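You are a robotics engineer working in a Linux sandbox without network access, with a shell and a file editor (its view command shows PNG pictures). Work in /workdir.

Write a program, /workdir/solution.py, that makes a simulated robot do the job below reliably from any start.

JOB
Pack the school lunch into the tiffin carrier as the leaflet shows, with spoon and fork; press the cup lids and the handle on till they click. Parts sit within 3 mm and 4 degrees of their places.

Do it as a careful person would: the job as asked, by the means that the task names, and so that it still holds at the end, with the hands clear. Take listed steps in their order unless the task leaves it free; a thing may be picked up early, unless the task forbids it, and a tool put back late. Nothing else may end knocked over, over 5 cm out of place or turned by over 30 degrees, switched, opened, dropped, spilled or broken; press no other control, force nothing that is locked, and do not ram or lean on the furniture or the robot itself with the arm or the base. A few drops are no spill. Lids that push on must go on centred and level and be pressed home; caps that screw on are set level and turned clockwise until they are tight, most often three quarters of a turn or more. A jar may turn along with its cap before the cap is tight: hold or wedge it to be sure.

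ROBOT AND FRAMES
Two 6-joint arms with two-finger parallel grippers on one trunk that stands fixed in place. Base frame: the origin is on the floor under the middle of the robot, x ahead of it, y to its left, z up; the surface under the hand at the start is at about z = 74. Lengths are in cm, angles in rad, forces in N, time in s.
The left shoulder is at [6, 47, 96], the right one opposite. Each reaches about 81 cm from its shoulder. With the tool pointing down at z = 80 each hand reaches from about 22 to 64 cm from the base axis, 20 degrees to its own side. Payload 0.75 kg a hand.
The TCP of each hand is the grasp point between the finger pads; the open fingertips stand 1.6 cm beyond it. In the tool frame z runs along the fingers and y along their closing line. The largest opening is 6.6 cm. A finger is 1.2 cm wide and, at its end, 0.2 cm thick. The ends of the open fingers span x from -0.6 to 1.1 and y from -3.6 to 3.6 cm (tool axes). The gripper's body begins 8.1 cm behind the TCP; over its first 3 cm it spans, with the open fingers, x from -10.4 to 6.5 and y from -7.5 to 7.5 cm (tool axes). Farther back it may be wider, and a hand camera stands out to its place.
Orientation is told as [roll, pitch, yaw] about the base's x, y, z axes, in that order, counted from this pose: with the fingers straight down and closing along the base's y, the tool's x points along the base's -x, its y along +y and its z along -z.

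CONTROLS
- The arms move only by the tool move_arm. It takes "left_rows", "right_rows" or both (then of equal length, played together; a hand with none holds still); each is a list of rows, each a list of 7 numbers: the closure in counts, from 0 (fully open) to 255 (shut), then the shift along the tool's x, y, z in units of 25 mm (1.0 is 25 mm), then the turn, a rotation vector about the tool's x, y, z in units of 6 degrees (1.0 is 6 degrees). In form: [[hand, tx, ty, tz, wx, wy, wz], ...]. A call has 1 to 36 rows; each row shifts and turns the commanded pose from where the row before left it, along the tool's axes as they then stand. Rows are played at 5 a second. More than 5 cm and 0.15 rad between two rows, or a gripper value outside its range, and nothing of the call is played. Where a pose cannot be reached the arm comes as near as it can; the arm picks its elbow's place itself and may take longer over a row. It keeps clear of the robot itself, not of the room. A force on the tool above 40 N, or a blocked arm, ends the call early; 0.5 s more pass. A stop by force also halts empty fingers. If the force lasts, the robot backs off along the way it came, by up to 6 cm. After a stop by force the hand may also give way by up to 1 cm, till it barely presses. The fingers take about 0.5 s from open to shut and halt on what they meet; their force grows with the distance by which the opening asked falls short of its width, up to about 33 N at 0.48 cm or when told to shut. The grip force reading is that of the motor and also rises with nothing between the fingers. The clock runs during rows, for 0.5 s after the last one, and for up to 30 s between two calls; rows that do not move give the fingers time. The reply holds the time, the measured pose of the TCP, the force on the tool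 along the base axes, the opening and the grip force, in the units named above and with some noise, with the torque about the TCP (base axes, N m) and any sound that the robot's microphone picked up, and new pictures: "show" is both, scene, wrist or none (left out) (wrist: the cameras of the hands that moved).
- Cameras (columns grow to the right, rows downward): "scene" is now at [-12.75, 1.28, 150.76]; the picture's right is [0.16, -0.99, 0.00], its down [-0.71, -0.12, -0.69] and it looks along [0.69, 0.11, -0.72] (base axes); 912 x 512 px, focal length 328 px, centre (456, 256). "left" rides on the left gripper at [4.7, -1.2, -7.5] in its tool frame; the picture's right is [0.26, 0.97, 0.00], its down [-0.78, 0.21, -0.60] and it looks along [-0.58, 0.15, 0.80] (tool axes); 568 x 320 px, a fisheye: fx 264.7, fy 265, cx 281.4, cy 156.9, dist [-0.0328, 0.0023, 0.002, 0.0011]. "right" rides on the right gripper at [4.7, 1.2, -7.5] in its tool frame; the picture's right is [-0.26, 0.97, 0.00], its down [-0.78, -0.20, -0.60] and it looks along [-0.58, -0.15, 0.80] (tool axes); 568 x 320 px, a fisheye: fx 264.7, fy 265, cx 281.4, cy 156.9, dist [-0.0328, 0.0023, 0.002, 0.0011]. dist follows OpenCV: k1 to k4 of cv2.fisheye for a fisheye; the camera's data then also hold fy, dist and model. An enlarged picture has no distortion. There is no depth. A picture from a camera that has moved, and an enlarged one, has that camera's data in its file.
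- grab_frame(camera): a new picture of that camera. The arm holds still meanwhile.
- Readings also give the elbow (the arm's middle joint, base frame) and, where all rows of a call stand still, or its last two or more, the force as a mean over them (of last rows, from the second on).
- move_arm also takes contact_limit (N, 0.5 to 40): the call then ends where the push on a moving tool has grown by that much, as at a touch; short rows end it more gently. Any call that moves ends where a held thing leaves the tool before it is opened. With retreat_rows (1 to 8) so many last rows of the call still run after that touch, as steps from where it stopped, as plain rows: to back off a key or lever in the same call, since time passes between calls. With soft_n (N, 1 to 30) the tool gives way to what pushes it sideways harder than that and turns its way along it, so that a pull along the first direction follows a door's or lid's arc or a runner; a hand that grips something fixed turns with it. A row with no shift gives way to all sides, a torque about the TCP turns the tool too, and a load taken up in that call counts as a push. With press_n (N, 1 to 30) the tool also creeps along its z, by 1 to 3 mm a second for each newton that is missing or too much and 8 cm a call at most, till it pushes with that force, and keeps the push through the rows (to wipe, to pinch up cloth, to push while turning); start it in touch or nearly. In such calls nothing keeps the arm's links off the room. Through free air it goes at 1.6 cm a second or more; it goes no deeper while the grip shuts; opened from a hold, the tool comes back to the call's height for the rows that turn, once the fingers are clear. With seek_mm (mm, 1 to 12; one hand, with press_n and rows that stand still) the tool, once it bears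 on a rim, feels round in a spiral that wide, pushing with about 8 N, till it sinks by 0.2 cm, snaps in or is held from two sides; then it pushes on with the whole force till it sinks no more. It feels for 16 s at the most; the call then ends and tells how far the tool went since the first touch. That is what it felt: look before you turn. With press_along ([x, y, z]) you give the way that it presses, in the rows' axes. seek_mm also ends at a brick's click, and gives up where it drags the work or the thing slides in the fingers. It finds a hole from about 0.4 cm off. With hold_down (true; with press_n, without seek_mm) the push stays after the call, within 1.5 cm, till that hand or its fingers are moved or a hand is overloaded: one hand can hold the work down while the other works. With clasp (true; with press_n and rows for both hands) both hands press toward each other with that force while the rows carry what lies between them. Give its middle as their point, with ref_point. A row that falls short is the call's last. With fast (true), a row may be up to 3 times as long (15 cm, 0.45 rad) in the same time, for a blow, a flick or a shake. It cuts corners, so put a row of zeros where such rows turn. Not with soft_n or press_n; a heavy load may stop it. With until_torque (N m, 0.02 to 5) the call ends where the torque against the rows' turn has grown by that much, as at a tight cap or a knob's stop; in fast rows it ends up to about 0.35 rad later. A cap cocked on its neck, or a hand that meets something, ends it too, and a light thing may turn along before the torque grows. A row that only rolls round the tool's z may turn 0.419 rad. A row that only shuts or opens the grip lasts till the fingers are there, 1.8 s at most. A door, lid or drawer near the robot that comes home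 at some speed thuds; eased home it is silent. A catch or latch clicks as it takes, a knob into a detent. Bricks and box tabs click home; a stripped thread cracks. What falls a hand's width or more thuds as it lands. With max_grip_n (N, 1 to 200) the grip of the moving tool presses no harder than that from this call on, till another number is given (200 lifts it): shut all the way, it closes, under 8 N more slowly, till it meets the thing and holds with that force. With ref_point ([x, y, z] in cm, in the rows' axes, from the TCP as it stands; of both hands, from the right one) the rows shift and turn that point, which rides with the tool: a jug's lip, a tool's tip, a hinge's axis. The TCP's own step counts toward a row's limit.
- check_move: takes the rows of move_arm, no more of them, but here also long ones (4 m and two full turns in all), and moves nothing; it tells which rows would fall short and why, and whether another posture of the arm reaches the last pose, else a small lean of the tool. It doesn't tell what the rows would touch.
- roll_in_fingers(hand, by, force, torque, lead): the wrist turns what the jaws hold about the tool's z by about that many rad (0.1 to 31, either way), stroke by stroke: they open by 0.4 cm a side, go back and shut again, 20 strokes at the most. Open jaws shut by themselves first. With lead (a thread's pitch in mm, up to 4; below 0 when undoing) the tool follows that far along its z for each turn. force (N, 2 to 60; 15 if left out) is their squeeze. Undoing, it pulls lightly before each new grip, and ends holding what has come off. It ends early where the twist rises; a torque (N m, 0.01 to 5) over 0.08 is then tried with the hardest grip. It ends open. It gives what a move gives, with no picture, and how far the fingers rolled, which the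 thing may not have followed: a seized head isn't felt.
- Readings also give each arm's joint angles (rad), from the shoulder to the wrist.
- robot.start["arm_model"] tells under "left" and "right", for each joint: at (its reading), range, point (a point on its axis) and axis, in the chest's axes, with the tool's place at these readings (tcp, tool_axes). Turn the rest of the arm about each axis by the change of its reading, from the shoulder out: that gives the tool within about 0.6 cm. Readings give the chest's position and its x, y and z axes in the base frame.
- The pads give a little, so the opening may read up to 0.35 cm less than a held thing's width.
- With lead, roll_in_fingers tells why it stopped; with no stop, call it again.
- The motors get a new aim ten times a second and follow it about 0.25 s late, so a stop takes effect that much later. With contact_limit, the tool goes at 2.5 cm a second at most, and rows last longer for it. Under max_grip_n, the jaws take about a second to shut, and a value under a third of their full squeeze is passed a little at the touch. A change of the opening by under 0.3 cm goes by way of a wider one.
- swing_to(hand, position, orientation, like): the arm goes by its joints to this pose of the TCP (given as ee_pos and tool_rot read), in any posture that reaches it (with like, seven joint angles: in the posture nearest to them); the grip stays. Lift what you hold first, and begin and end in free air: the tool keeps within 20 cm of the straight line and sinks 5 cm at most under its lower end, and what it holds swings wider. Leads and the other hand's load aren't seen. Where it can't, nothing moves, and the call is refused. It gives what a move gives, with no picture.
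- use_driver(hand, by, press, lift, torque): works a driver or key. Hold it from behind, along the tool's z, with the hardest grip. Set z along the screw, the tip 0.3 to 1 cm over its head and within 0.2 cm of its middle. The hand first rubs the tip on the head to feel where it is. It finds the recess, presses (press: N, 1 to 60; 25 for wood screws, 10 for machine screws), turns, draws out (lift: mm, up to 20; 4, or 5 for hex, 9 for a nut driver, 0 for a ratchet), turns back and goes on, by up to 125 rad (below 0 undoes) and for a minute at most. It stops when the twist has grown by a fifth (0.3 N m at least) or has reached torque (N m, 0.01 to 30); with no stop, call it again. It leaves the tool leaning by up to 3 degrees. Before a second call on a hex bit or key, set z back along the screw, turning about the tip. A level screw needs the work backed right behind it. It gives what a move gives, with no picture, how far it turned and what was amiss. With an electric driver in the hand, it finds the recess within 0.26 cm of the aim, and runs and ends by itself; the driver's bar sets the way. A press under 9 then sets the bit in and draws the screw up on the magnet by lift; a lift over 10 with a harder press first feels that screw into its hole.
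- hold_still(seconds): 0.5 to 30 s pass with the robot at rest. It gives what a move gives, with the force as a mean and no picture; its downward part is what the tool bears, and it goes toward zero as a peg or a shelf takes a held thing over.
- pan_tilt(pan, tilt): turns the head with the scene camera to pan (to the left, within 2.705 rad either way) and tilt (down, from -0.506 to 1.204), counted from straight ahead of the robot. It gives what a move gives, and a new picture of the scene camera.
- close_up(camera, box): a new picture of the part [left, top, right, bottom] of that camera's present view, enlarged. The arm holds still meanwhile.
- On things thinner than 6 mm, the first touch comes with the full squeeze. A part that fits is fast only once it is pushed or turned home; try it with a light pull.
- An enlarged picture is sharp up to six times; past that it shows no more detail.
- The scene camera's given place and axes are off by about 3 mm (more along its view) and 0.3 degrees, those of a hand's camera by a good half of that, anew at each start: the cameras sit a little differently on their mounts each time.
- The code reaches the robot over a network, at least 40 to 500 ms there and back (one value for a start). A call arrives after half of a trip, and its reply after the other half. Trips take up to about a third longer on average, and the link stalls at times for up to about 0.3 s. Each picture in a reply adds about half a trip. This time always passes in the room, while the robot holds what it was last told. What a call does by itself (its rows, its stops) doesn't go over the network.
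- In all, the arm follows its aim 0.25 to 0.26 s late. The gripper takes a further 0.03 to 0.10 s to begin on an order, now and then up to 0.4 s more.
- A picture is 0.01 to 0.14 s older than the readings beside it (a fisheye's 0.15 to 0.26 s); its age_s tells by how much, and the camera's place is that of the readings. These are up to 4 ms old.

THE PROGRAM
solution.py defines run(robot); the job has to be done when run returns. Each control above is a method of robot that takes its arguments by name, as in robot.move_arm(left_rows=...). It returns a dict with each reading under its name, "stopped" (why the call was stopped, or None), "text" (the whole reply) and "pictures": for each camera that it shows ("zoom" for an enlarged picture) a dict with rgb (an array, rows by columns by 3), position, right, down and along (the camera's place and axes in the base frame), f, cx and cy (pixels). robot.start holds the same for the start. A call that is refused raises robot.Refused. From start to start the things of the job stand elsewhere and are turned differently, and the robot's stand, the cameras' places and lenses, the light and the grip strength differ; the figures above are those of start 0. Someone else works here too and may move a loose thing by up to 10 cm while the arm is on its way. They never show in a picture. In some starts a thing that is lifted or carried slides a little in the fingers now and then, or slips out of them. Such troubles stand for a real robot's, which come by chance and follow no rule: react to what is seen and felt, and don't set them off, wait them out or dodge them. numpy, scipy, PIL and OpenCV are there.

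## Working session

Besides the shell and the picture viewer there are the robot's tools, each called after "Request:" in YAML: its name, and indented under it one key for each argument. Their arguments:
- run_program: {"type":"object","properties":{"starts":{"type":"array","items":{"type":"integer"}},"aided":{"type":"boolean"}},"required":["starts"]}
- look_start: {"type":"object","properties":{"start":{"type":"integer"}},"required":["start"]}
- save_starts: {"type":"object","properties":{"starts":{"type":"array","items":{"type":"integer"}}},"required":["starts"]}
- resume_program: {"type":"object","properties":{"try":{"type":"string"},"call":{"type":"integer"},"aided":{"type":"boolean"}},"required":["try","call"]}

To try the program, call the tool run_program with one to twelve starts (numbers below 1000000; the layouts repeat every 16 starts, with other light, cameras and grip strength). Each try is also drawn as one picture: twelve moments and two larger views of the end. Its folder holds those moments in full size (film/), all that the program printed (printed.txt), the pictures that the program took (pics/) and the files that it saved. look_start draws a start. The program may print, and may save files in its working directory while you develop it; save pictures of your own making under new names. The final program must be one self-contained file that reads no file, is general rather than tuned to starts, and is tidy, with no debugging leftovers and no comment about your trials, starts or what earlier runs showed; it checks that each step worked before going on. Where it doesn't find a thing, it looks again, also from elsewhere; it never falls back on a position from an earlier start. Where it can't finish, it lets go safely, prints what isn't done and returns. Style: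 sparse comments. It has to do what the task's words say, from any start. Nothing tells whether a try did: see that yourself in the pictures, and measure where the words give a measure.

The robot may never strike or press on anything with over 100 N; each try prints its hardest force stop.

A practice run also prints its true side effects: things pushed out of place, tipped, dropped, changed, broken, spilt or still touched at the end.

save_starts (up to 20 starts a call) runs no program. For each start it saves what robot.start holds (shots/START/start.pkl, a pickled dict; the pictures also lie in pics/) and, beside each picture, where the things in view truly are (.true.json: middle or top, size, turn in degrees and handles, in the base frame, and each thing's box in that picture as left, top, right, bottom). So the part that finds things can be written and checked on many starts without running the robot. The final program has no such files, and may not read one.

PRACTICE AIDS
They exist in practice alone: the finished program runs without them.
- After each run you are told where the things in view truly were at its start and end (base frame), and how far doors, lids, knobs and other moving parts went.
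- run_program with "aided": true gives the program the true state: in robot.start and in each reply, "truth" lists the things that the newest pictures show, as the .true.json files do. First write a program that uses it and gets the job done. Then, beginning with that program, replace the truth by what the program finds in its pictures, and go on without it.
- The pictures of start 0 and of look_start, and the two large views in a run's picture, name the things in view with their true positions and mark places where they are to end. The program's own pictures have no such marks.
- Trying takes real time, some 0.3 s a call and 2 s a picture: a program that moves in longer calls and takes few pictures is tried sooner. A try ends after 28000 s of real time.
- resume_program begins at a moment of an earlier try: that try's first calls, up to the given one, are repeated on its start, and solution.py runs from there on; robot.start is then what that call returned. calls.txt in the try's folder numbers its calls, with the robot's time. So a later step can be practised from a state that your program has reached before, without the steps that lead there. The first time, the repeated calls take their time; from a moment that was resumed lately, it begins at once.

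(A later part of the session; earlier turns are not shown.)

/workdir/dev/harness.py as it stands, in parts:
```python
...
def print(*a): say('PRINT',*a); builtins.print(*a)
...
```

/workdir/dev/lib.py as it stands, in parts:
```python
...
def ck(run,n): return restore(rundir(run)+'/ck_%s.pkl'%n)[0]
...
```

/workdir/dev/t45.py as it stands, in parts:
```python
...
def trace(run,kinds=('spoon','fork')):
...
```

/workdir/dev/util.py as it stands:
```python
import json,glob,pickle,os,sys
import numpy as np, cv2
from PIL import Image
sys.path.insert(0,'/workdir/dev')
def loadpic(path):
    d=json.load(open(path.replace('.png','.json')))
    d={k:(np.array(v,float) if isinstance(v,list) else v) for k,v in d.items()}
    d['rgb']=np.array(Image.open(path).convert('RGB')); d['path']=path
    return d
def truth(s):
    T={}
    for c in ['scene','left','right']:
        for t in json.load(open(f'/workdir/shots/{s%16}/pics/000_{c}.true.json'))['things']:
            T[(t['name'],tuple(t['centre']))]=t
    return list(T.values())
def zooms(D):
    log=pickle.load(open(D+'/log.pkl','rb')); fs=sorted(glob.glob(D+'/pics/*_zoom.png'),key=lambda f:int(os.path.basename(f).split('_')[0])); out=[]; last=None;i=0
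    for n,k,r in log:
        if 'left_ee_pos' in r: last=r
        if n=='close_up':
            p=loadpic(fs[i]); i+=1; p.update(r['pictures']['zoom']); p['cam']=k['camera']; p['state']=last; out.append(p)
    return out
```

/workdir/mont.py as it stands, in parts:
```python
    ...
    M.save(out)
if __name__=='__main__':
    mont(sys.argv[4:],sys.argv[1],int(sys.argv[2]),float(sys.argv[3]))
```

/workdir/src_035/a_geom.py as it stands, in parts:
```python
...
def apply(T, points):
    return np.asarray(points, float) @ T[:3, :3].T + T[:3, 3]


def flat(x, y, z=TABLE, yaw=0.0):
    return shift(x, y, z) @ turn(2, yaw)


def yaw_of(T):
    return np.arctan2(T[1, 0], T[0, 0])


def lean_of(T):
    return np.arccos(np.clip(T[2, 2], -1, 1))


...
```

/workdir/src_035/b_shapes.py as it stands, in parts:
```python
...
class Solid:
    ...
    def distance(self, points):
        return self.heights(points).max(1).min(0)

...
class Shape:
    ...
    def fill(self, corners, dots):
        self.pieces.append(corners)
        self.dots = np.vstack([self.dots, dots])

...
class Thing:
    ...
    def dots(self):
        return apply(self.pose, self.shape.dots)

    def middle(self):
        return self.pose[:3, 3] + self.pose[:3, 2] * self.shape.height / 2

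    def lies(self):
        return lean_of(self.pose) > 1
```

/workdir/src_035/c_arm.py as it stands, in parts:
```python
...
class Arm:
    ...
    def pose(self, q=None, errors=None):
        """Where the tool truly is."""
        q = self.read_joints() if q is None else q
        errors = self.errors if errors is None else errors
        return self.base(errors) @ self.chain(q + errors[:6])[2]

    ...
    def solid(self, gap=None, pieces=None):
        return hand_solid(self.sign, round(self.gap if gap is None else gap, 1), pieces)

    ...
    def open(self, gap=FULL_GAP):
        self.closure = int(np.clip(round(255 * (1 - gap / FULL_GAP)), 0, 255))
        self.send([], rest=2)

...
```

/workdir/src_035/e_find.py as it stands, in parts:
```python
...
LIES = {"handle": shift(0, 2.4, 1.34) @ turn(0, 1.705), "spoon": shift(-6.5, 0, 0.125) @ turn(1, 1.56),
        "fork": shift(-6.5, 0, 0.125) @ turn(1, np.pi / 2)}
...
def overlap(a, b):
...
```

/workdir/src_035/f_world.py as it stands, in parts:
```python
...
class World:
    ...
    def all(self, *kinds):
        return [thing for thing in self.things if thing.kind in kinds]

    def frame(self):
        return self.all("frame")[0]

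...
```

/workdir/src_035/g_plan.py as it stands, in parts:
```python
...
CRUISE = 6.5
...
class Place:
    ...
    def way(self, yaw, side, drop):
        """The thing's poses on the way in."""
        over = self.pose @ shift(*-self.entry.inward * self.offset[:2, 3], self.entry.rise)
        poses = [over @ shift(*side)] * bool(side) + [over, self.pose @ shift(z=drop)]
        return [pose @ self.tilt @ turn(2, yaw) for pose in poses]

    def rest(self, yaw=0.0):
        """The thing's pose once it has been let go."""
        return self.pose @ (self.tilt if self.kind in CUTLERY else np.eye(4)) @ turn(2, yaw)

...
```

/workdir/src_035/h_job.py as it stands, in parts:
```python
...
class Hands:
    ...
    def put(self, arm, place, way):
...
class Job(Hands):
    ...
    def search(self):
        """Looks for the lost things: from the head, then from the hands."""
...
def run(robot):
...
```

```bash
cd /workdir; cat > dev/t121.py <<'EOF'
import re,glob,numpy as np
for f in sorted(glob.glob('/workdir/runs/0[23]*/log.txt')):
    if f.split('/')[-2]<'027': continue
    L=open(f).read().splitlines(); run=f.split('/')[-2]
    for i,l in enumerate(L):
        m=re.search(r'PLACED (spoon|fork)',l)
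        if m:
            k=m.group(1); err=[x for x in L[:i] if 'error '+k in x][-1]; take=[x for x in L[:i] if 'TAKE' in x][-1]; put=[x for x in L[:i] if ' PUT' in x][-1]
            off=[x for x in L[:i] if 'grip off' in x][-1]
            t=[re.search(k+r' \[.*?tilt \d+',x) for x in L[i:] if 'TRUTH' in x]; t=[x.group(0) for x in t if x]
            print(run[:3]+run[9:],k[0],re.search('lean.*',take).group(0),'d',put.split()[-1],re.search(r'\[.*?\]',err).group(0),re.search('lean.*',err).group(0),'|',re.sub(r'z\[.*?\]','',t[-1][len(k):]) if t else None)
EOF
python3 dev/t121.py
```

```text
02734 s lean 36 w 2.8/4.6 d 0 [-0.23  0.19  0.39] lean 2.8 yaw 1.9 |  [-7.83 -0.15]  yaw 0 tilt 3
02734 f lean 45 w 2.2/4.0 d 2.0 [-0.03 -0.15  0.  ] lean 0.7 yaw 3.5 |  [ 7.52 -0.02]  yaw 0 tilt 1
02735 s lean 30 w 2.8/4.6 d 0 [-0.12  0.05  0.15] lean 1.4 yaw -0.8 |  [-7.6  0.1]  yaw -1 tilt 0
02735 f lean 48 w 0.2/2.0 d 0 [0.23 0.08 0.  ] lean 1.5 yaw 5.9 |  [ 7.7 -0.2]  yaw -1 tilt 3
02738 s lean 30 w 2.8/4.6 d 0 [-0.33  0.08  0.15] lean 2.1 yaw 2.0 |  [-7.71 -0.03]  yaw 1 tilt 0
02849 s lean 90 w 1.1/2.9 d 0 [-0.1   0.04  0.08] lean 0.7 yaw 0.6 |  [-7.9  0. ]  yaw 0 tilt 3
02849 f lean 45 w 2.2/4.0 d 2.0 [-0.27  0.14  0.01] lean 1.0 yaw 9.9 |  [7.7 0.1]  yaw 0 tilt 0
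02849 f lean 15 w 0.2/0.8 d 0 [ 0.25 -0.36  0.  ] lean 1.3 yaw 11.7 |  [7.7 0.1]  yaw 0 tilt 0
02849 f lean 15 w 0.2/0.8 d 0 [0.18 0.14 0.01] lean 1.1 yaw 5.3 |  [7.7 0.1]  yaw 0 tilt 0
02850 s lean 90 w 1.1/2.9 d 0 [-0.07 -0.25 -0.06] lean 3.1 yaw 1.2 |  [-7.8  0.1]  yaw 1 tilt 2
02854 s lean 30 w 2.8/4.6 d 0 [0.02 0.23 0.26] lean 1.6 yaw 7.9 |  [-7.5   0.06]  yaw 0 tilt 2
02854 f lean 36 w 2.2/4.0 d 0 [ 0.04 -0.16  0.01] lean 2.1 yaw 6.2 |  [7.81 0.13]  yaw 0 tilt 3
02856 s lean 30 w 2.8/4.6 d 0 [0.18 0.01 0.04] lean 1.0 yaw -0.8 |  [-7.62  0.06]  yaw 0 tilt 0
02861 s lean 15 w 0.5/2.3 d 0 [0.15 0.06 0.01] lean 2.7 yaw 8.4 |  [-7.4   0.07]  yaw -180 tilt 1
02861 s lean 0 w 0.5/1.1 d 0.6 [-0.1  -0.19  0.34] lean 2.1 yaw 13.5 |  [-7.4   0.07]  yaw -180 tilt 1
02861 s lean 0 w 0.5/1.1 d 0 [0.33 0.01 0.03] lean 1.6 yaw 2.8 |  [-7.4   0.07]  yaw -180 tilt 1
02964 s lean 30 w 2.8/4.6 d 0 [-0.13 -0.14  0.13] lean 1.3 yaw -0.2 |  [-7.7 -0.1]  yaw 1 tilt 0
02964 f lean 42 w 0.2/2.0 d 0 [0.16 0.11 0.  ] lean 1.3 yaw -0.1 |  [ 7.6 -0.2]  yaw 0 tilt 3
02967 s lean 30 w 2.8/4.6 d 0 [-0.13  0.11  0.1 ] lean 1.9 yaw -0.2 |  [-7.8  0.1]  yaw 0 tilt 2
02967 f lean 48 w 0.2/2.0 d 0 [ 0.08 -0.06  4.29] lean 0.6 yaw 0.1 |  [7.6 0.1]  yaw 0 tilt 0
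02967 f lean 15 w 0.2/0.8 d 0 [-0.02  0.14  0.02] lean 1.5 yaw 0.6 |  [7.6 0.1]  yaw 0 tilt 0
02968 s lean 30 w 2.8/4.6 d 0 [-0.1  -0.13  0.12] lean 1.5 yaw -0.1 |  [-7.6  -0.17]  yaw 0 tilt 0
02968 f lean 30 w 2.2/4.0 d 0 [ 0.17 -0.17  0.02] lean 1.3 yaw 0.5 |  [7.6  0.07]  yaw 1 tilt 0
02971 s lean 30 w 2.8/4.6 d 0 [-0.07 -0.08  0.13] lean 1.4 yaw 0.1 |  [-7.5   0.03]  yaw 0 tilt 0
02971 f lean 33 w 2.2/4.0 d 0 [0.12 0.11 0.02] lean 2.7 yaw 0.5 |  [ 7.5  -0.13]  yaw 0 tilt 2
02974 s lean 15 w 2.8/4.6 d 0 [-0.09  0.14  0.07] lean 1.7 yaw -0.1 |  [-7.6  -0.13]  yaw 179 tilt 0
02974 f lean 42 w 0.2/2.0 d 0 [ 0.08 -0.06  0.01] lean 0.4 yaw 0.4 |  [ 7.71 -0.27]  yaw -1 tilt 3
02975 s lean 30 w 2.8/4.6 d 0 [-0.19 -0.05  0.19] lean 2.5 yaw -0.5 |  [-7.71  0.13]  yaw 0 tilt 2
02975 f lean 45 w 0.2/2.0 d 0 [ 0.02  0.06 -0.  ] lean 0.9 yaw 0.2 |  [7.7  0.07]  yaw 0 tilt 0
03076 s lean 30 w 2.8/4.6 d 0 [-0.12 -0.08  0.13] lean 1.8 yaw -0.4 |  [-7.5 -0.1]  yaw 0 tilt 0
03076 f lean 33 w 2.2/4.0 d 0 [ 0.16 -0.14  0.02] lean 2.6 yaw 0.5 |  [7.5 0. ]  yaw 0 tilt 2
03078 s lean 15 w 2.8/4.6 d 0 [ 0.31 -0.26  0.01] lean 2.0 yaw 0.3 |  [-7.4  0.1]  yaw -180 tilt 1
03078 f lean 42 w 0.2/2.0 d 0 [ 0.1  -0.07  0.  ] lean 0.2 yaw 0.2 |  [ 7.7 -0.2]  yaw 0 tilt 3
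03081 s lean 15 w 2.8/4.6 d 0 [ 0.09 -0.1   0.01] lean 1.1 yaw -0.0 |  [-7.4  0.1]  yaw -180 tilt 2
03081 f lean 42 w 0.2/2.0 d 0 [ 0.1   0.15 -0.01] lean 2.0 yaw 0.1 |  [7.7 0. ]  yaw 0 tilt 0
03085 s lean 15 w 0.5/2.3 d 0 [-0.07 -0.04  0.08] lean 1.0 yaw 0.8 |  [-7.74 -0.01]  yaw 0 tilt 3
03085 f lean 33 w 2.2/4.0 d 0 [-0.04  0.05  0.02] lean 3.1 yaw -0.4 |  [ 7.85 -0.08]  yaw 0 tilt 3
03089 s lean 30 w 0.5/2.3 d 0 [-0.12 -0.12 -0.12] lean 0.8 yaw 0.5 |  [-7.9  -0.06]  yaw 0 tilt 3
03089 f lean 45 w 0.2/2.0 d 0 [ 0.11  0.15 -0.  ] lean 1.3 yaw 0.3 |  [7.6  0.17]  yaw 0 tilt 0
03091 s lean 30 w 2.8/4.6 d 0 [-0.14 -0.04  0.13] lean 0.2 yaw -0.3 |  [-7.8  -0.07]  yaw 0 tilt 1
03091 f lean 48 w 0.2/2.0 d 0 [-0.08 -0.33 -0.01] lean 2.9 yaw 0.3 |  [7.7  0.07]  yaw 0 tilt 0
033102 s lean 30 w 2.8/4.6 d 0 [-0.03  0.13  0.16] lean 1.0 yaw -0.6 |  [-7.6  0.1]  yaw 0 tilt 0
033102 f lean 33 w 2.2/4.0 d 0 [-0.02  0.14  0.02] lean 0.5 yaw 0.7 |  [7.5 0.1]  yaw 0 tilt 0
033104 s lean 30 w 2.8/4.6 d 0 [ 0.03 -0.08  0.14] lean 0.9 yaw -0.2 |  [-7.55 -0.11]  yaw 0 tilt 1
033104 f lean 51 w 0.2/2.0 d 0 [ 0.05 -0.13  0.04] lean 0.6 yaw 0.8 |  [7.64 0.  ]  yaw -180 tilt 0
033109 s lean 15 w 0.5/2.3 d 0.6 [-0.18 -0.07 -0.01] lean 0.6 yaw -0.4 |  [-7.5   0.03]  yaw 0 tilt 1
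033109 f lean 39 w 0.2/2.0 d 0 [ 0.03 -0.08  0.01] lean 1.1 yaw 0.6 |  [ 7.4  -0.13]  yaw 179 tilt 1
033110 s lean 30 w 2.8/4.6 d 0 [-0.03  0.06  0.11] lean 1.1 yaw -0.3 |  [-7.8   0.14]  yaw 0 tilt 2
033110 f lean 39 w 0.2/2.0 d 0 [0.02 0.19 0.  ] lean 1.7 yaw 0.4 |  [ 7.4  -0.03]  yaw 1 tilt 1
033111 s lean 30 w 2.8/4.6 d 0 [-0.12 -0.07  0.11] lean 0.5 yaw 0.2 |  [-7.8  0. ]  yaw 0 tilt 2
033111 f lean 30 w 2.2/4.0 d 0 [-0.23 -0.09  0.01] lean 1.4 yaw 0.2 |  [7.4 0.1]  yaw 0 tilt 2
03396 s lean 30 w 2.8/4.6 d 0 [-0.19  0.03  0.1 ] lean 1.7 yaw 0.1 |  [-7.6  0.1]  yaw 0 tilt 0
03396 f lean 42 w 0.2/2.0 d 0 [ 0.11 -0.02  0.  ] lean 0.7 yaw -0.2 |  [ 7.7 -0.3]  yaw -1 tilt 3
03398 s lean 36 w 2.8/4.6 d 0 [-0.26 -0.03  0.22] lean 2.9 yaw -0.4 |  [-7.5   0.03]  yaw 0 tilt 1
03398 f lean 42 w 2.2/4.0 d 1.2 [ 0.08 -0.19  0.02] lean 1.6 yaw 0.4 |  [ 7.5  -0.03]  yaw 0 tilt 1
036113 s lean 15 w 2.8/4.6 d 0 [ 0.15 -0.29  0.02] lean 1.8 yaw 0.1 |  [-7.4  0. ]  yaw -180 tilt 2
036113 f lean 42 w 0.2/2.0 d 0 [ 0.06  0.17 -0.01] lean 2.0 yaw 0.1 |  [7.6 0.1]  yaw 0 tilt 0
036117 s lean 15 w 0.5/2.3 d 0 [-0.16 -0.07  0.02] lean 0.5 yaw 0.3 |  [-7.82 -0.08]  yaw 1 tilt 2
036117 f lean 33 w 2.2/4.0 d 0 [ 0.03 -0.02  0.  ] lean 0.0 yaw -0.2 |  [7.42 0.15]  yaw 0 tilt 3
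036119 s lean 30 w 2.8/4.6 d 0 [-0.07  0.14  0.18] lean 1.4 yaw 0.2 |  [-7.8   0.04]  yaw 0 tilt 3
036119 f lean 33 w 2.2/4.0 d 0 [ 0.11 -0.06  0.01] lean 0.4 yaw 0.5 |  [ 7.7  -0.13]  yaw -1 tilt 0
036121 s lean 30 w 0.5/2.3 d 0 [-0.16 -0.09  0.04] lean 0.5 yaw 0.3 |  [-7.81 -0.03]  yaw 0 tilt 2
036121 f lean 45 w 0.2/2.0 d 0 [ 0.13  0.17 -0.  ] lean 1.5 yaw 0.1 |  [ 7.6  -0.27]  yaw 0 tilt 3
```

```bash
cd /workdir; cat dev/lib.py | head -40; grep CHECKPOINT runs/036_start117/log.txt | tail -5; grep CHECKPOINT runs/036_start114/log.txt | tail -3;  grep CHECKPOINT runs/036_start119/log.txt | tail -4; sed -n '140,220p' src/e_find.py; cat src/a_geom.py | sed -n '18,99p' | grep -v '^$' | grep "def \|^[A-Z]"
```

```text
import glob,sys,os,pickle,time,json
sys.path.insert(0,'/workdir/dev')
for _f in sorted(glob.glob('/workdir/src/*.py')): exec(compile(open(_f).read(),_f,'exec'))
from util import loadpic,truth,zooms
from PIL import Image
np.set_printoptions(linewidth=200,suppress=True,precision=2)
def show(view,things,others=(),k=1,crop=None):
    im=np.clip(cv2.cvtColor(view.hsv,cv2.COLOR_HSV2RGB)*255,0,255).astype(np.uint8); im=cv2.resize(im,None,fx=k,fy=k,interpolation=cv2.INTER_CUBIC)
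    allp=[]
    for t in things:
        m=view.outline(t,[*things,*others])
        if len(m)==0: continue
        P,u,n=view.normals(t.pose,m); o,s=view.peaks(u,n,m[:,9:],3); ok=((s>.2)&(abs(o)<np.maximum(1.1,.06*view.f/view.depth(P))[:,None])).any(1); allp.append(u)
        for p,g in zip((u+.5)*k-.5,ok): im[int(p[1]+.5):int(p[1]+.5)+1+(k>1.9),int(p[0]+.5):int(p[0]+.5)+1+(k>1.9)]=(0,255,0) if g else (255,0,255)
    if crop and allp:
        u=np.vstack(allp)*k; a=np.maximum(u.min(0)-crop,0).astype(int); b=(u.max(0)+crop).astype(int); im=im[a[1]:b[1],a[0]:b[0]]
    return im
def sheet(ims,path='/workdir/pics/a.png',W=1600):
    rows=[[]]
    for im in ims:
        if sum(i.shape[1]+4 for i in rows[-1])+im.shape[1]>W and rows[-1]: rows.append([])
        rows[-1].append(im)
    R=[np.hstack([np.pad(i,((0,max(j.shape[0] for j in r)-i.shape[0]),(0,4),(0,0))) for i in r]) for r in rows]
    w=max(i.shape[1] for i in R); Image.fromarray(np.vstack([np.pad(i,((0,4),(0,w-i.shape[1]),(0,0))) for i in R])).save(path)
KIND={'tiffin carrier frame':'frame','tiffin carrier lid':'lid','boiled egg half':'egg','sweet rice fritter':'fritter','tiffin spoon':'spoon','tiffin fork':'fork','carrier handle':'handle'}
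def true_things(s):
    out=[]
    for t in truth(s):
        k=KIND.get(t['name'],t['name'])
        if k not in SHAPES: continue
        c=t['centre']; z=t['foot_top_z'][0] if t['tilt']<4 else c[2]-SHAPES[k].height/2
        out.append(Thing(k,flat(c[0],c[1],z,np.radians(t['yaw']))))
    return out
def Head(): return Camera([0.35, 0.35, 0.6, 0.006, 0.006, 0.006])
class FakeRobot:
    class Refused(Exception): pass
    def __init__(s,start): s.start=start
def restore(path):
    class U(pickle.Unpickler):
        def persistent_load(s,p):
 430  600.9 CHECKPOINT 430 done 13 cpu 49 12:03 MB 483
 462  640.0 CHECKPOINT 462 done 14 cpu 51 12:04 MB 483
 495  676.0 CHECKPOINT 495 done 15 cpu 52 12:06 MB 483
 538  726.2 CHECKPOINT 538 done 16 cpu 54 12:07 MB 483
 589  790.1 CHECKPOINT 589 done 17 cpu 56 12:09 MB 483
 486  754.9 CHECKPOINT 486 done 13 cpu 54 12:07 MB 495
 515  790.6 CHECKPOINT 515 done 14 cpu 56 12:08 MB 495
 529  812.6 CHECKPOINT 529 done 14 cpu 56 12:08 MB 495
 526  727.7 CHECKPOINT 526 done 14 cpu 65 12:07 MB 490
 563  766.9 CHECKPOINT 563 done 15 cpu 67 12:08 MB 490
 598  810.0 CHECKPOINT 598 done 16 cpu 68 12:10 MB 490
 634  855.0 CHECKPOINT 634 done 17 cpu 70 12:12 MB 490

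def find(views, kind, known, wall, count=1, least=0.42, seeds=None):
    """The best matches for a kind of thing that take no known thing's place."""
    shape, found = SHAPES[kind], []
    turn_step = min(0.3, 0.5 / shape.radius)
    yaws = np.arange(0, 2 * np.pi / shape.turns, turn_step) if shape.turns else np.zeros(1)
    if kind in ("tray", "stand", "handle"):
        yaws = np.arange(-0.35, 0.36, turn_step)
    for view in views:
        for seed in (colour_seeds if kind in PATCHES else ring_seeds)(view, kind) if seeds is None else seeds:
            taken = (np.linalg.norm((seed - other.pose)[:3, 3]) < 1.5 and "tray" not in (kind, other.kind) for other in known)
            if seed[1, 3] > wall or any(taken):
                continue
            thing = Thing(kind, seed)
            scan([view], thing, {"tray": 1.2, "stand": 2.4, "handle": 1.6, "noodle tin": 2.4}.get(kind, 0.8), 0.4, yaws)
            scan([view], thing, 0.45, 0.15, np.linspace(-0.6, 0.6, 5) * turn_step if shape.turns else (0,), known)
            group = resting(thing)
            adjust(views, [group], known, reach=0.15)
            thing.score = likeness(views, group, known) * (thing.dots()[:, 1].max() < wall + 2)
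            found.append(thing)
    chosen = []
    for thing in sorted(found, key=lambda thing: -thing.score):
        if thing.score > least and not any(overlap(thing, other) or in_line(views, thing, other) for other in [*known, *chosen]):
            chosen.append(thing)
    return chosen[:count]


def find_lying(views, lost, known, beds):
    """The matches for a thing that has fallen over near where it was lost; `beds` tells what a pose would be raised by."""
    seeds, matches = [], []
    for x, y in lost.middle()[:2] + list(itertools.product(np.arange(-16, 17, 8.0), repeat=2)):
        if AREA[0] < x < AREA[1]:
            thing = Thing(lost.kind, flat(x, y) @ LIES[lost.kind])
            seeds.append((scan(views, thing, 4, 0.4, np.arange(0, 2 * np.pi, 0.14)), thing))
    for (_, seed), turned in itertools.product(sorted(seeds, key=first)[-6:], (0, np.pi)):
        thing = Thing(lost.kind, beds(seed.middle()) @ seed.pose)
        scan(views, thing, 1.2, 0.15, turned + np.linspace(-0.1, 0.1, 7), known)
        group = resting(thing)
        adjust(views, [group], known, reach=0.15)
        thing.score = likeness(views, group, known)
        matches += [thing] * bool(thing.score > 0.55 and group.count > 75 and not any(overlap(thing, other) for other in known))
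    return matches


def find_stack(views, frame, riders):
    """The matches for a frame with things in it: where it was, and where its edges fit best round about."""
    stack, matches = Thing("frame", frame.pose), []
    stack.shape = copy.copy(frame.shape)
    for part in riders:
        if part.shape.radius > 5:
            stack.shape.take_in(part.shape, inv(frame.pose) @ part.pose)
    for reach, step, yaws in ((1.2, 0.2, np.arange(-0.3, 0.31, 0.04)), (11, 0.4, np.arange(-0.8, 0.81, 0.05))):
        match = copy.copy(stack)
        scan(views, match, reach, step, yaws)
        group = resting(match)
        adjust(views, [group])
        match.score = group.support
        matches += [match] * bool(group.count > 250 and group.support > 0.58)
    return matches


def left_edge(view):
    """The y at which the table's colour ends on the left."""
    x, y = np.meshgrid(np.arange(30, 80.0), np.arange(50, 85, 0.2), indexing="ij")
    yellow = view.pick(view.lab, view.project(np.dstack([x, y, np.full_like(x, TABLE)])))[..., 2]
    step = cv2.filter2D(yellow, -1, np.repeat([[0.2, -0.2]], 5, axis=1), borderType=cv2.BORDER_REPLICATE)
    return y[0, np.clip(step, 0, 5).mean(0).argmax()]


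def clutter(view, things, wall):
    """Dots on all that may stand on the table besides the known things: what hides it, as high as that reaches."""
    free = np.uint8(view.colour("table"))
    for thing in things:
        for piece in [thing.shape.corners] if thing.kind != "frame" else thing.shape.pieces + [ring(6, 0)]:
            outline = cv2.convexHull(np.int32(view.project(apply(thing.pose, piece)) + 0.5))
            cv2.fillConvexPoly(free, outline, 1)
            cv2.polylines(free, [outline], True, 1, int(view.f / 45))
    free = cv2.morphologyEx(cv2.medianBlur(free, 3), cv2.MORPH_CLOSE, np.ones((3, 3)))
    grid = np.stack(np.meshgrid(np.arange(28, 88.0, 1.5), np.arange(-42, wall - 2, 1.5), np.arange(0.2, 33, 1.5) + TABLE), -1)
    taken = np.cumprod(view.pick(free, view.project(grid)) == 0, axis=2) > 0
    return grid[taken & ~binary_erosion(taken, border_value=1)]
UP = np.array([0.0, 0.0, 1.0])
def shift(x=0.0, y=0.0, z=0.0):
def turn(axis, angle):
def twist(x):
def untwist(T):
def apply(T, points):
def flat(x, y, z=TABLE, yaw=0.0):
def yaw_of(T):
def lean_of(T):
def level(T):
def wrap(angle, period=2 * np.pi):
def unit(v):
def apart(A, B):
def first(items):
def between(A, B, step=1.0, angle=0.08):
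```

```bash
cd /workdir/dev; sed -n '40,70p' lib.py | cut -c1-220; cat > t122.py <<'EOF'
# coverage of the planner for things that lie
from lib import *
def mock(J,trace):
    def take(arm,thing,hold,lift=CRUISE):
        arm.load,arm.grip,arm.hold,thing.packed=thing,inv(hold.tool),hold,False
        trace.append('%s z%.1f l%.0f'%(arm.side[0],hold.grip.z,np.degrees(np.pi-lean_of(hold.tool))))
    def put(arm,place,way):
        t=arm.load; arm.load=None; t.packed=place.frame is J.world.frame(); t.pose=place.rest(way[0]); trace.append('->%s y%.0f d%.1f%s'%(t.middle()[:2].round(),np.degrees(np.arctan2(t.pose[1,2],t.pose[0,2]) if t.lies() else yaw_of(t.pose)),way[2],'L'*bool(t.lies())))
    J.take,J.put=take,put; J.park=J.inspect=J.fasten=lambda *a:None
def trial(run,c,kind,x,y,yaw):
    J=ck(run,c); W=J.world; t=W.all(kind)[0]; t.pose=flat(x,y,yaw=yaw)@LIES[kind]; t.lost=False
    if any(overlap(t,o) or o.shape.solid.distance(apply(inv(o.pose),t.dots())).min()<0 for o in W.things if o is not t): return
    tr=[]; mock(J,tr); p=[p for p in J.places if p.kind==kind][0]; t0=time.process_time(); res='tries'
    try:
        for i in range(5):
            p.tries+=1; J.fill(p)
            if p.filled: res='ok'; break
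    except (GiveUp,Trouble) as e: res='FAIL '+str(e)
    print(run[-3:],kind,'%.0f %.0f top->%.0f'%(x,y,np.degrees(np.arctan2(*(flat(0,0,yaw=yaw)@LIES[kind])[1::-1,2]))),res,' '.join(tr),'%.0fs'%(time.process_time()-t0),flush=True)
if __name__=='__main__':
    kind=sys.argv[1]; rng=np.random.default_rng(1)
    if kind=='handle':
        trial('036_start114',515,'handle',44.4,22.2,np.pi/2)
        for i in range(int(sys.argv[2])): trial('036_start114',515,'handle',rng.uniform(32,64),rng.uniform(8,36),rng.uniform(0,6.28))
    else:
        for yaw in (0,np.pi): trial('036_start117',495,'spoon',41.7,28,yaw)
        for i in range(int(sys.argv[2])):
            run,c,k=[('036_start117',495,'spoon'),('036_start117',538,'fork'),('036_start119',563,'spoon'),('036_start119',598,'fork')][i%4]
            trial(run,c,k,rng.uniform(32,60),rng.uniform(-15,36),rng.uniform(0,6.28))
EOF
export OMP_NUM_THREADS=1 OPENBLAS_NUM_THREADS=1; (timeout 100 python3 t122.py handle 14 > o1.txt 2>&1 & timeout 100 python3 t122.py spoon 12 > o2.txt 2>&1; wait); cat o1.txt o2.txt
```

```text
        def persistent_load(s,p):
            if p[0]=='solid': o=Solid.__new__(Solid); o.planes,o.corners=p[1:]; return o
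            return SHAPES[p[1]] if p[0]=='shape' else globals()[p[1]](*p[2]) if p[0]=='tuple' else globals()[p[1]]
    return U(open(path,'rb')).load()
def rundir(run): return glob.glob('/workdir/runs/%s'%run+'*'*('_' not in run))[0]
def ck(run,n): return restore(rundir(run)+'/ck_%s.pkl'%n)[0]
@functools.lru_cache(None)
def picfiles(run):
    log=pickle.load(open(rundir(run)+'/log.pkl','rb')); cs=[e[0] for e in log if e[1] in('close_up','grab_frame','pan_tilt')]
    fs=sorted(glob.glob(rundir(run)+'/pics/*.png'),key=lambda f:int(os.path.basename(f).split('_')[0])); return dict(zip(cs[::-1],fs[::-1]))
def picture(run,call):
    f=picfiles(run)[call]; p=loadpic(f); return straightened(p) if 'dist' in p else p
def fitcase(run,n):
    """views, groups and things just before the fit at call n"""
    d=restore(rundir(run)+'/f%04d.pkl'%n); d['views']=[View(picture(run,v['call']),v['owner'],v['state'],v['blockers']) for v in d['views']]; return d
def fmt(T): x=untwist(T); return '[%.2f %.2f %.2f | %.1f %.1f %.1f]'%(*x[:3],*np.degrees(x[3:]))
def draw_solid(im,view,solid,pose,k=1):
    for planes in solid.planes:
        P=solid.corners[np.abs((planes[:,:3]@solid.corners.T+planes[:,3:]).max(0))<2e-3]
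        cv2.polylines(im,[cv2.convexHull(np.int32((view.project(apply(pose,P))+.5)*k))],True,(0,255,255),1)
    return im
def plan_view(world,k=6,extra=()):
    im=np.full((70*k,135*k,3),255,np.uint8); px=lambda p:(int((90-p[1])*k),int((90-p[0])*k))
    for x in range(20,91,10): cv2.line(im,px((x,90)),px((x,-45)),(220,220,220)); cv2.putText(im,str(x),px((x,90)),0,.4,(0,0,0))
    for y in range(-40,91,10): cv2.line(im,px((90,y)),px((20,y)),(220,220,220)); cv2.putText(im,str(y),px((21,y)),0,.4,(0,0,0))
    c=world.clutter
    for p in c[np.argsort(c[:,2])]: h=min(1,(p[2]-74)/30); cv2.circle(im,px(p),k//2,(int(255*h),int(200*(1-h)),int(255*(1-h))),-1)
    for t in world.things:
        for p in t.dots(): cv2.circle(im,px(p),0,(0,0,0),-1)
    return im
def played(run,job,call,side='left'):
114 handle 44 22 top->-0 FAIL the handle is out of reach  1s
114 handle 48 35 top->-38 FAIL the handle is out of reach  1s
114 handle 33 29 top->104 ok l z4.0 l83 ->[36. 24.] y-45 d0.0 l z4.0 l0 ->[53. 22.] y90 d0.0 3s
114 handle 47 12 top->55 FAIL the handle is out of reach  1s
114 handle 39 15 top->180 ok l z4.0 l83 ->[39. 15.] y135 d0.0 l z4.0 l0 ->[53. 22.] y-90 d0.0 3s
114 handle 41 12 top->-101 ok l z4.0 l83 ->[39. 15.] y135 d0.0 l z4.0 l0 ->[53. 22.] y-90 d0.0 3s
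114 handle 49 11 top->134 FAIL the handle is out of reach  11s
114 handle 33 23 top->75 ok l z4.0 l83 ->[37. 17.] y0 d0.0 l z4.0 l15 ->[53. 22.] y-90 d0.0 4s
114 handle 34 26 top->-143 ok l z4.0 l83 ->[37. 28.] y180 d0.0 l z4.0 l0 ->[53. 22.] y90 d0.0 4s
117 spoon 42 28 top->0 ok l z7.5 l90 ->[35. 28.] y45 d0.0L l z10.2 l55 ->[50. 28.] y-4 d0.0 6s
117 spoon 42 28 top->180 ok l z10.2 l55 ->[50. 28.] y-4 d0.0 0s
117 spoon 46 33 top->52 ok l z10.2 l55 ->[50. 28.] y-4 d0.0 0s
117 fork 59 1 top->152 ok l z10.6 l39 ->[65. 27.] y-4 d0.6 0s
119 spoon 55 6 top->-162 ok l z10.2 l65 ->[55. 30.] y-89 d0.0 0s
119 fork 33 23 top->-166 ok l z4.5 l90 ->[39. 24.] y90 d0.5L l z10.6 l36 ->[55. 15.] y-89 d0.0 8s
117 spoon 41 25 top->109 ok l z10.2 l55 ->[50. 28.] y-4 d0.0 1s
119 fork 40 10 top->-7 ok l z4.5 l90 ->[33. 11.] y90 d0.5L l z10.6 l39 ->[55. 15.] y-89 d0.6 7s
117 fork 40 -7 top->-11 ok r z7.5 l115 ->[35. 12.] y90 d0.5L l z10.6 l36 ->[65. 27.] y-4 d0.0 6s
119 spoon 46 -9 top->-136 ok r z4.5 l90 ->[32.  7.] y90 d0.0L l z7.5 l90 ->[55. 30.] y-89 d0.0 6s
```

```bash
cd /workdir; for d in 027 028 029 030 033 036; do echo $d $(ls -d runs/${d}_* | wc -l) $(for f in runs/${d}_*/log.txt; do grep CHECKPOINT $f | sed -n '1p;$p' | awk '{printf "%s(%s) ", $(NF-2), $NF}'; echo -n "| "; done); done; for d in 02 01; do ls runs | grep "^$d" | cut -c1-3 | uniq -c | tr '\n' ' '; done; grep -n "def scan" -A32 src/d_vision.py; grep -n "inv\b" src/a_geom.py | head -3
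```

```text
027 6 01:49(493) 02:24(493) | 01:50(491) 02:32(491) | 01:49(480) 02:29(480) | 01:49(478) 02:22(478) | 01:49(495) 02:46(495) | 01:50(487) 02:23(487) |
028 6 03:16(508) 04:05(508) | 03:16(509) 03:57(509) | 03:16(502) 03:56(502) | 03:16(496) 03:59(496) | 03:16(478) 04:03(478) | 03:16(493) 04:17(493) |
029 7 04:31(482) 05:13(482) | 04:31(499) 05:24(499) | 04:31(484) 05:20(484) | 04:31(492) 05:11(492) | 04:31(489) 05:08(489) | 04:31(480) 05:21(480) | 04:31(499) 05:20(499) |
030 7 05:42(484) 06:20(484) | 05:42(485) 06:23(485) | 05:42(490) 06:38(490) | 05:42(495) 06:23(495) | 05:42(500) 06:24(500) | 05:41(471) 06:23(471) | 05:42(495) 06:38(495) |
033 7 07:45(489) 08:10(489) | 07:45(476) 08:17(476) | 07:45(480) 08:16(480) | 07:45(498) 08:18(498) | 07:45(505) 08:20(505) | 07:45(482) 08:19(482) | 07:45(493) 08:13(493) |
036 7 11:51(502) 12:16(502) | 11:51(495) 12:08(495) | 11:51(483) 12:09(483) | 11:51(490) 12:12(490) | 11:51(474) 12:06(474) | 11:51(484) 12:12(484) | 11:51(487) 11:54(487) |
      3 020       3 021       6 022       6 023       1 024       6 025       6 026       6 027       6 028       7 029       1 010       1 011       1 012       1 013       1 014       4 015       3 016       3 017       2 018       2 019 234:def scan(views, thing, reach, step, yaws=(0,), others=()):
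235-    """Slides and turns a thing to where its edges fit the pictures best; gives how well they do."""
236-    steps = np.arange(-round(reach / step), round(reach / step) + 1) * step
237-    moves = np.stack(np.meshgrid(steps, steps, 0), -1).reshape(-1, 3)
238-    home, best, middle = thing.pose, (-1, thing.pose), shift(*thing.middle())
239-    for yaw in yaws:
240-        thing.pose = middle @ turn(2, yaw) @ inv(middle) @ home
241-        scores, count = np.zeros(len(moves)), 0
242-        for view in views:
243-            marks = view.outline(thing, others)
244-            if len(marks) >= 10:
245-                points, _, across = view.normals(thing.pose, marks[::len(marks) // 110 + 1])
246-                slack = 1.2 * step * view.f / view.depth(home[:3, 3])
247-                scores += view.match(view.project(points + moves[:, None]), across, slack) * len(marks)
248-                count += len(marks)
249-        if count and scores.max() / (count + 10) > best[0]:
250-            best = scores.max() / (count + 10), shift(*moves[scores.argmax()]) @ thing.pose
251-    thing.pose = best[1]
252-    return best[0]
253-
254-
255-def aim_roughly(view, things, reach):
256-    """Points of the things, and where the picture shows them if its camera is turned by up to `reach`."""
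257-    marks = [view.normals(thing.pose, view.outline(thing, things)) for thing in things]
258-    points, across = (np.vstack([mark[i] for mark in marks]) for i in (0, 2))
259-    points, across = points[::len(points) // 300 + 1], across[::len(points) // 300 + 1]
260-    local, best = apply(inv(view.pose), points), np.zeros(3)
261-    for span in (reach, reach / 5):
262-        steps = np.linspace(-span, span, 21)
263-        turns = best + np.stack(np.meshgrid(steps, steps, steps[2::4] * 0.8), -1).reshape(-1, 3)
264-        rays = local @ Rotation.from_rotvec(turns).as_matrix()
265-        pixels = view.centre + view.f * rays[..., :2] / rays[..., 2:]
266-        scores = view.match(pixels, across, max(3, span * view.f / 6))
10:from numpy.linalg import inv
97:    x = untwist(inv(A) @ B)
```

```bash
cd /workdir; sed -n '1,135p' src/d_vision.py; cd dev; python3 -c "
from lib import *
import resource; print(resource.getrusage(0).ru_maxrss//1024)"
```

```text
# ---------------------------------------------------------------- vision

TABLE_COLOUR = np.array([165, 152, 128]) / 255
BEARINGS = 8


class Camera:
    """A camera with the shift and turn by which its given place is off."""

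    likely = 0

    def __init__(self, spread, gain=None):
        self.spread, self.gain = np.array(spread), gain
        self.errors = np.zeros(6)

    def camera(self, given, errors):
        return given @ twist(errors)


def straightened(picture, f=280.0, size=(840, 480)):
    """A fisheye picture as a pinhole camera would take it."""
    lens = np.array([[picture["f"], 0, picture["cx"]], [0, picture["fy"], picture["cy"]], [0, 0, 1]])
    pinhole = np.array([[f, 0, size[0] / 2], [0, f, size[1] / 2], [0, 0, 1]])
    x, y = cv2.fisheye.initUndistortRectifyMap(lens, np.array(picture["dist"], float), np.eye(3), pinhole, size, cv2.CV_32F)
    rgb = cv2.remap(picture["rgb"], x, y, cv2.INTER_CUBIC, borderMode=cv2.BORDER_REPLICATE)
    filled = (y > 2) & (y < len(picture["rgb"]) - 3)
    return {**picture, "rgb": rgb, "filled": filled, "f": f, "cx": size[0] / 2 + 0.5, "cy": size[1] / 2 + 0.5}


class View:
    """A picture, the camera that took it, and the solids, placed from that camera, that may hide things in it."""

    def __init__(self, picture, owner, state, blockers=()):
        self.owner, self.state, self.blockers = owner, state, list(blockers)
        self.f, self.centre = picture["f"], np.array([picture["cx"], picture["cy"]]) - 0.5
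        self.size = np.array(picture["rgb"].shape[1::-1])
        self.filled = np.pad(picture.get("filled", np.ones(self.size[::-1], bool))[4:-4, 4:-4], 4)
        self.update()
        rgb = picture["rgb"].astype(np.float32) / 255
        if owner.gain is None:
            owner.gain = (TABLE_COLOUR / self.table_colour(rgb)).astype(np.float32)
        rgb = cv2.GaussianBlur(rgb * owner.gain, (0, 0), 0.7)
        self.hsv = cv2.cvtColor(rgb, cv2.COLOR_RGB2HSV)
        self.lab = cv2.cvtColor(np.clip(rgb * 0.85, 0, 1), cv2.COLOR_RGB2Lab)

    def update(self):
        self.pose = self.owner.camera(self.state, self.owner.errors)
        self.eye = self.pose[:3, 3]

    def table_colour(self, rgb):
        grid = np.stack(np.meshgrid(np.arange(30, 66.0), np.arange(-15, 58.0), TABLE), -1).reshape(-1, 3)
        grid = grid[self.sees(grid)]
        return np.median(self.pick(rgb, self.project(grid)), axis=0)

    def depth(self, points):
        return (points - self.eye) @ self.pose[:3, 2]

    def project(self, points):
        local = (points - self.eye) @ self.pose[:3, :3]
        return self.centre + self.f * local[..., :2] / np.maximum(local[..., 2:], 0.1)

    def onto(self, pixels, z):
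        rays = np.column_stack([(np.atleast_2d(pixels) - self.centre) / self.f, np.ones(len(np.atleast_2d(pixels)))])
        rays = rays @ self.pose[:3, :3].T
        return self.eye + rays * ((z - self.eye[2]) / np.minimum(rays[:, 2:], -1e-3))

    def pick(self, image, pixels):
        at = np.clip(np.rint(pixels).astype(int), 0, self.size - 1)
        return image[at[..., 1], at[..., 0]]

    def sees(self, points, things=(), own=None):
        seen = (self.depth(points) > 2) & self.pick(self.filled, self.project(points))
        solids = [(solid, self.pose @ pose, 0.1) for solid, pose in self.blockers]
        for thing in things:
            rays, to = unit(points - self.eye), thing.middle() - self.eye
            if (np.linalg.norm(np.cross(rays, to), axis=1) < np.hypot(thing.shape.radius, thing.shape.height / 2)).any():
                solids.append((thing.shape.solid, thing.pose, -0.04 if thing is own or thing.packed else 0.05))
        for solid, pose, grown in solids:
            if seen.any():
                back = inv(pose)
                seen[seen] = ~solid.hides(apply(back, points[seen]), apply(back, self.eye), grown)
        return seen

    def outline(self, thing, things=()):
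        """The edges of a thing that should show: point, direction, outward side and tone, in its own frame."""
        shape = thing.shape
        rays = unit(shape.skins[:, :3] - apply(inv(thing.pose), self.eye))
        rim = np.abs((rays * shape.skins[:, 3:6]).sum(1)) < 0.04
        skin = shape.skins[rim]
        marks = np.vstack([shape.edges, np.hstack([skin[:, :3], unit(np.cross(skin[:, 3:6], rays[rim])), skin[:, 3:]])])
        return marks[self.sees(apply(thing.pose, marks[:, :3]), {thing, *things}, thing)]

    def normals(self, pose, marks):
        points = apply(pose, marks[:, :3])
        pixels = self.project(points)
        along = unit(self.project(points + 0.01 * marks[:, 3:6] @ pose[:3, :3].T) - pixels)
        across = along[:, ::-1] * [1, -1]
        out = self.project(points + 0.01 * marks[:, 6:9] @ pose[:3, :3].T) - pixels
        return points, pixels, across * np.where((across * out).sum(1, keepdims=True) < 0, -1, 1)

    def peaks(self, pixels, across, tones, reach):
        """Edges that cross the normal through each pixel: their offsets and strengths (0 to 1)."""
        offsets = np.arange(-reach - 1.5, reach + 1.6, 0.5)
        track = pixels[:, None] + across[:, None] * offsets[:, None]
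        aside = across[:, None, ::-1] * [1, -1]
        rows = [cv2.remap(self.lab, (track + k * aside).astype(np.float32), None, cv2.INTER_LINEAR,
                          borderMode=cv2.BORDER_REPLICATE) for k in (-1.5, 0, 1.5)]
        mean = sum(rows) / 3
        slope = (mean[:, :-4] - mean[:, 4:]) / 2
        power = np.where(tones.any(1)[:, None], (slope * tones[:, None]).sum(2), np.linalg.norm(slope, axis=2))
        a, b, c = power[:, :-2], power[:, 1:-1], power[:, 2:]
        skew = np.linalg.norm(rows[0] - rows[2], axis=2)[:, 3:-3] / 3
        clear = np.maximum(b - skew - 0.3, 0) * (b > a) * (b >= c)
        return offsets[3:-3] + np.clip(0.25 * (a - c) / np.minimum(a - 2 * b + c, -1e-6), -0.5, 0.5), clear / (clear + 1.5)

    @functools.lru_cache(16)
    def edge_maps(self, slack):
        """For each bearing of an edge's normal, how much more edge there is near a pixel than round about (per cent)."""
        dx, dy = (cv2.Sobel(self.lab, cv2.CV_32F, i, 1 - i) / 8 for i in (1, 0))
        xx, xy, yy = (cv2.GaussianBlur((a * b).sum(2), (0, 0), 1.2) for a, b in ((dx, dx), (dx, dy), (dy, dy)))
        maps = []
        for angle in np.arange(BEARINGS, dtype=np.float32) * np.float32(np.pi / BEARINGS):
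            across = np.cos(angle) ** 2 * xx + np.sin(2 * angle) * xy + np.sin(angle) ** 2 * yy
            clear = np.maximum(np.sqrt(np.abs(across)) - 1.6 * np.sqrt(np.abs(xx + yy - across)) - 0.1, 0)
            near = cv2.dilate(clear / (clear + 1), cv2.getStructuringElement(cv2.MORPH_ELLIPSE, (slack | 1,) * 2))
            near = cv2.GaussianBlur(near, (0, 0), slack / 2)
            maps.append(np.rint(100 * (near - 0.6 * cv2.blur(near, (6 * slack + 9,) * 2)) * self.filled).astype(np.int8))
        return np.dstack(maps)

    def match(self, pixels, across, slack):
        """The mean edge value for each set of pixels."""
        bearing = np.rint(np.arctan2(across[:, 1], across[:, 0]) / np.pi * BEARINGS).astype(int) % BEARINGS
        x, y = np.moveaxis(np.clip(np.rint(pixels).astype(int), 0, self.size - 1), -1, 0)
98
```

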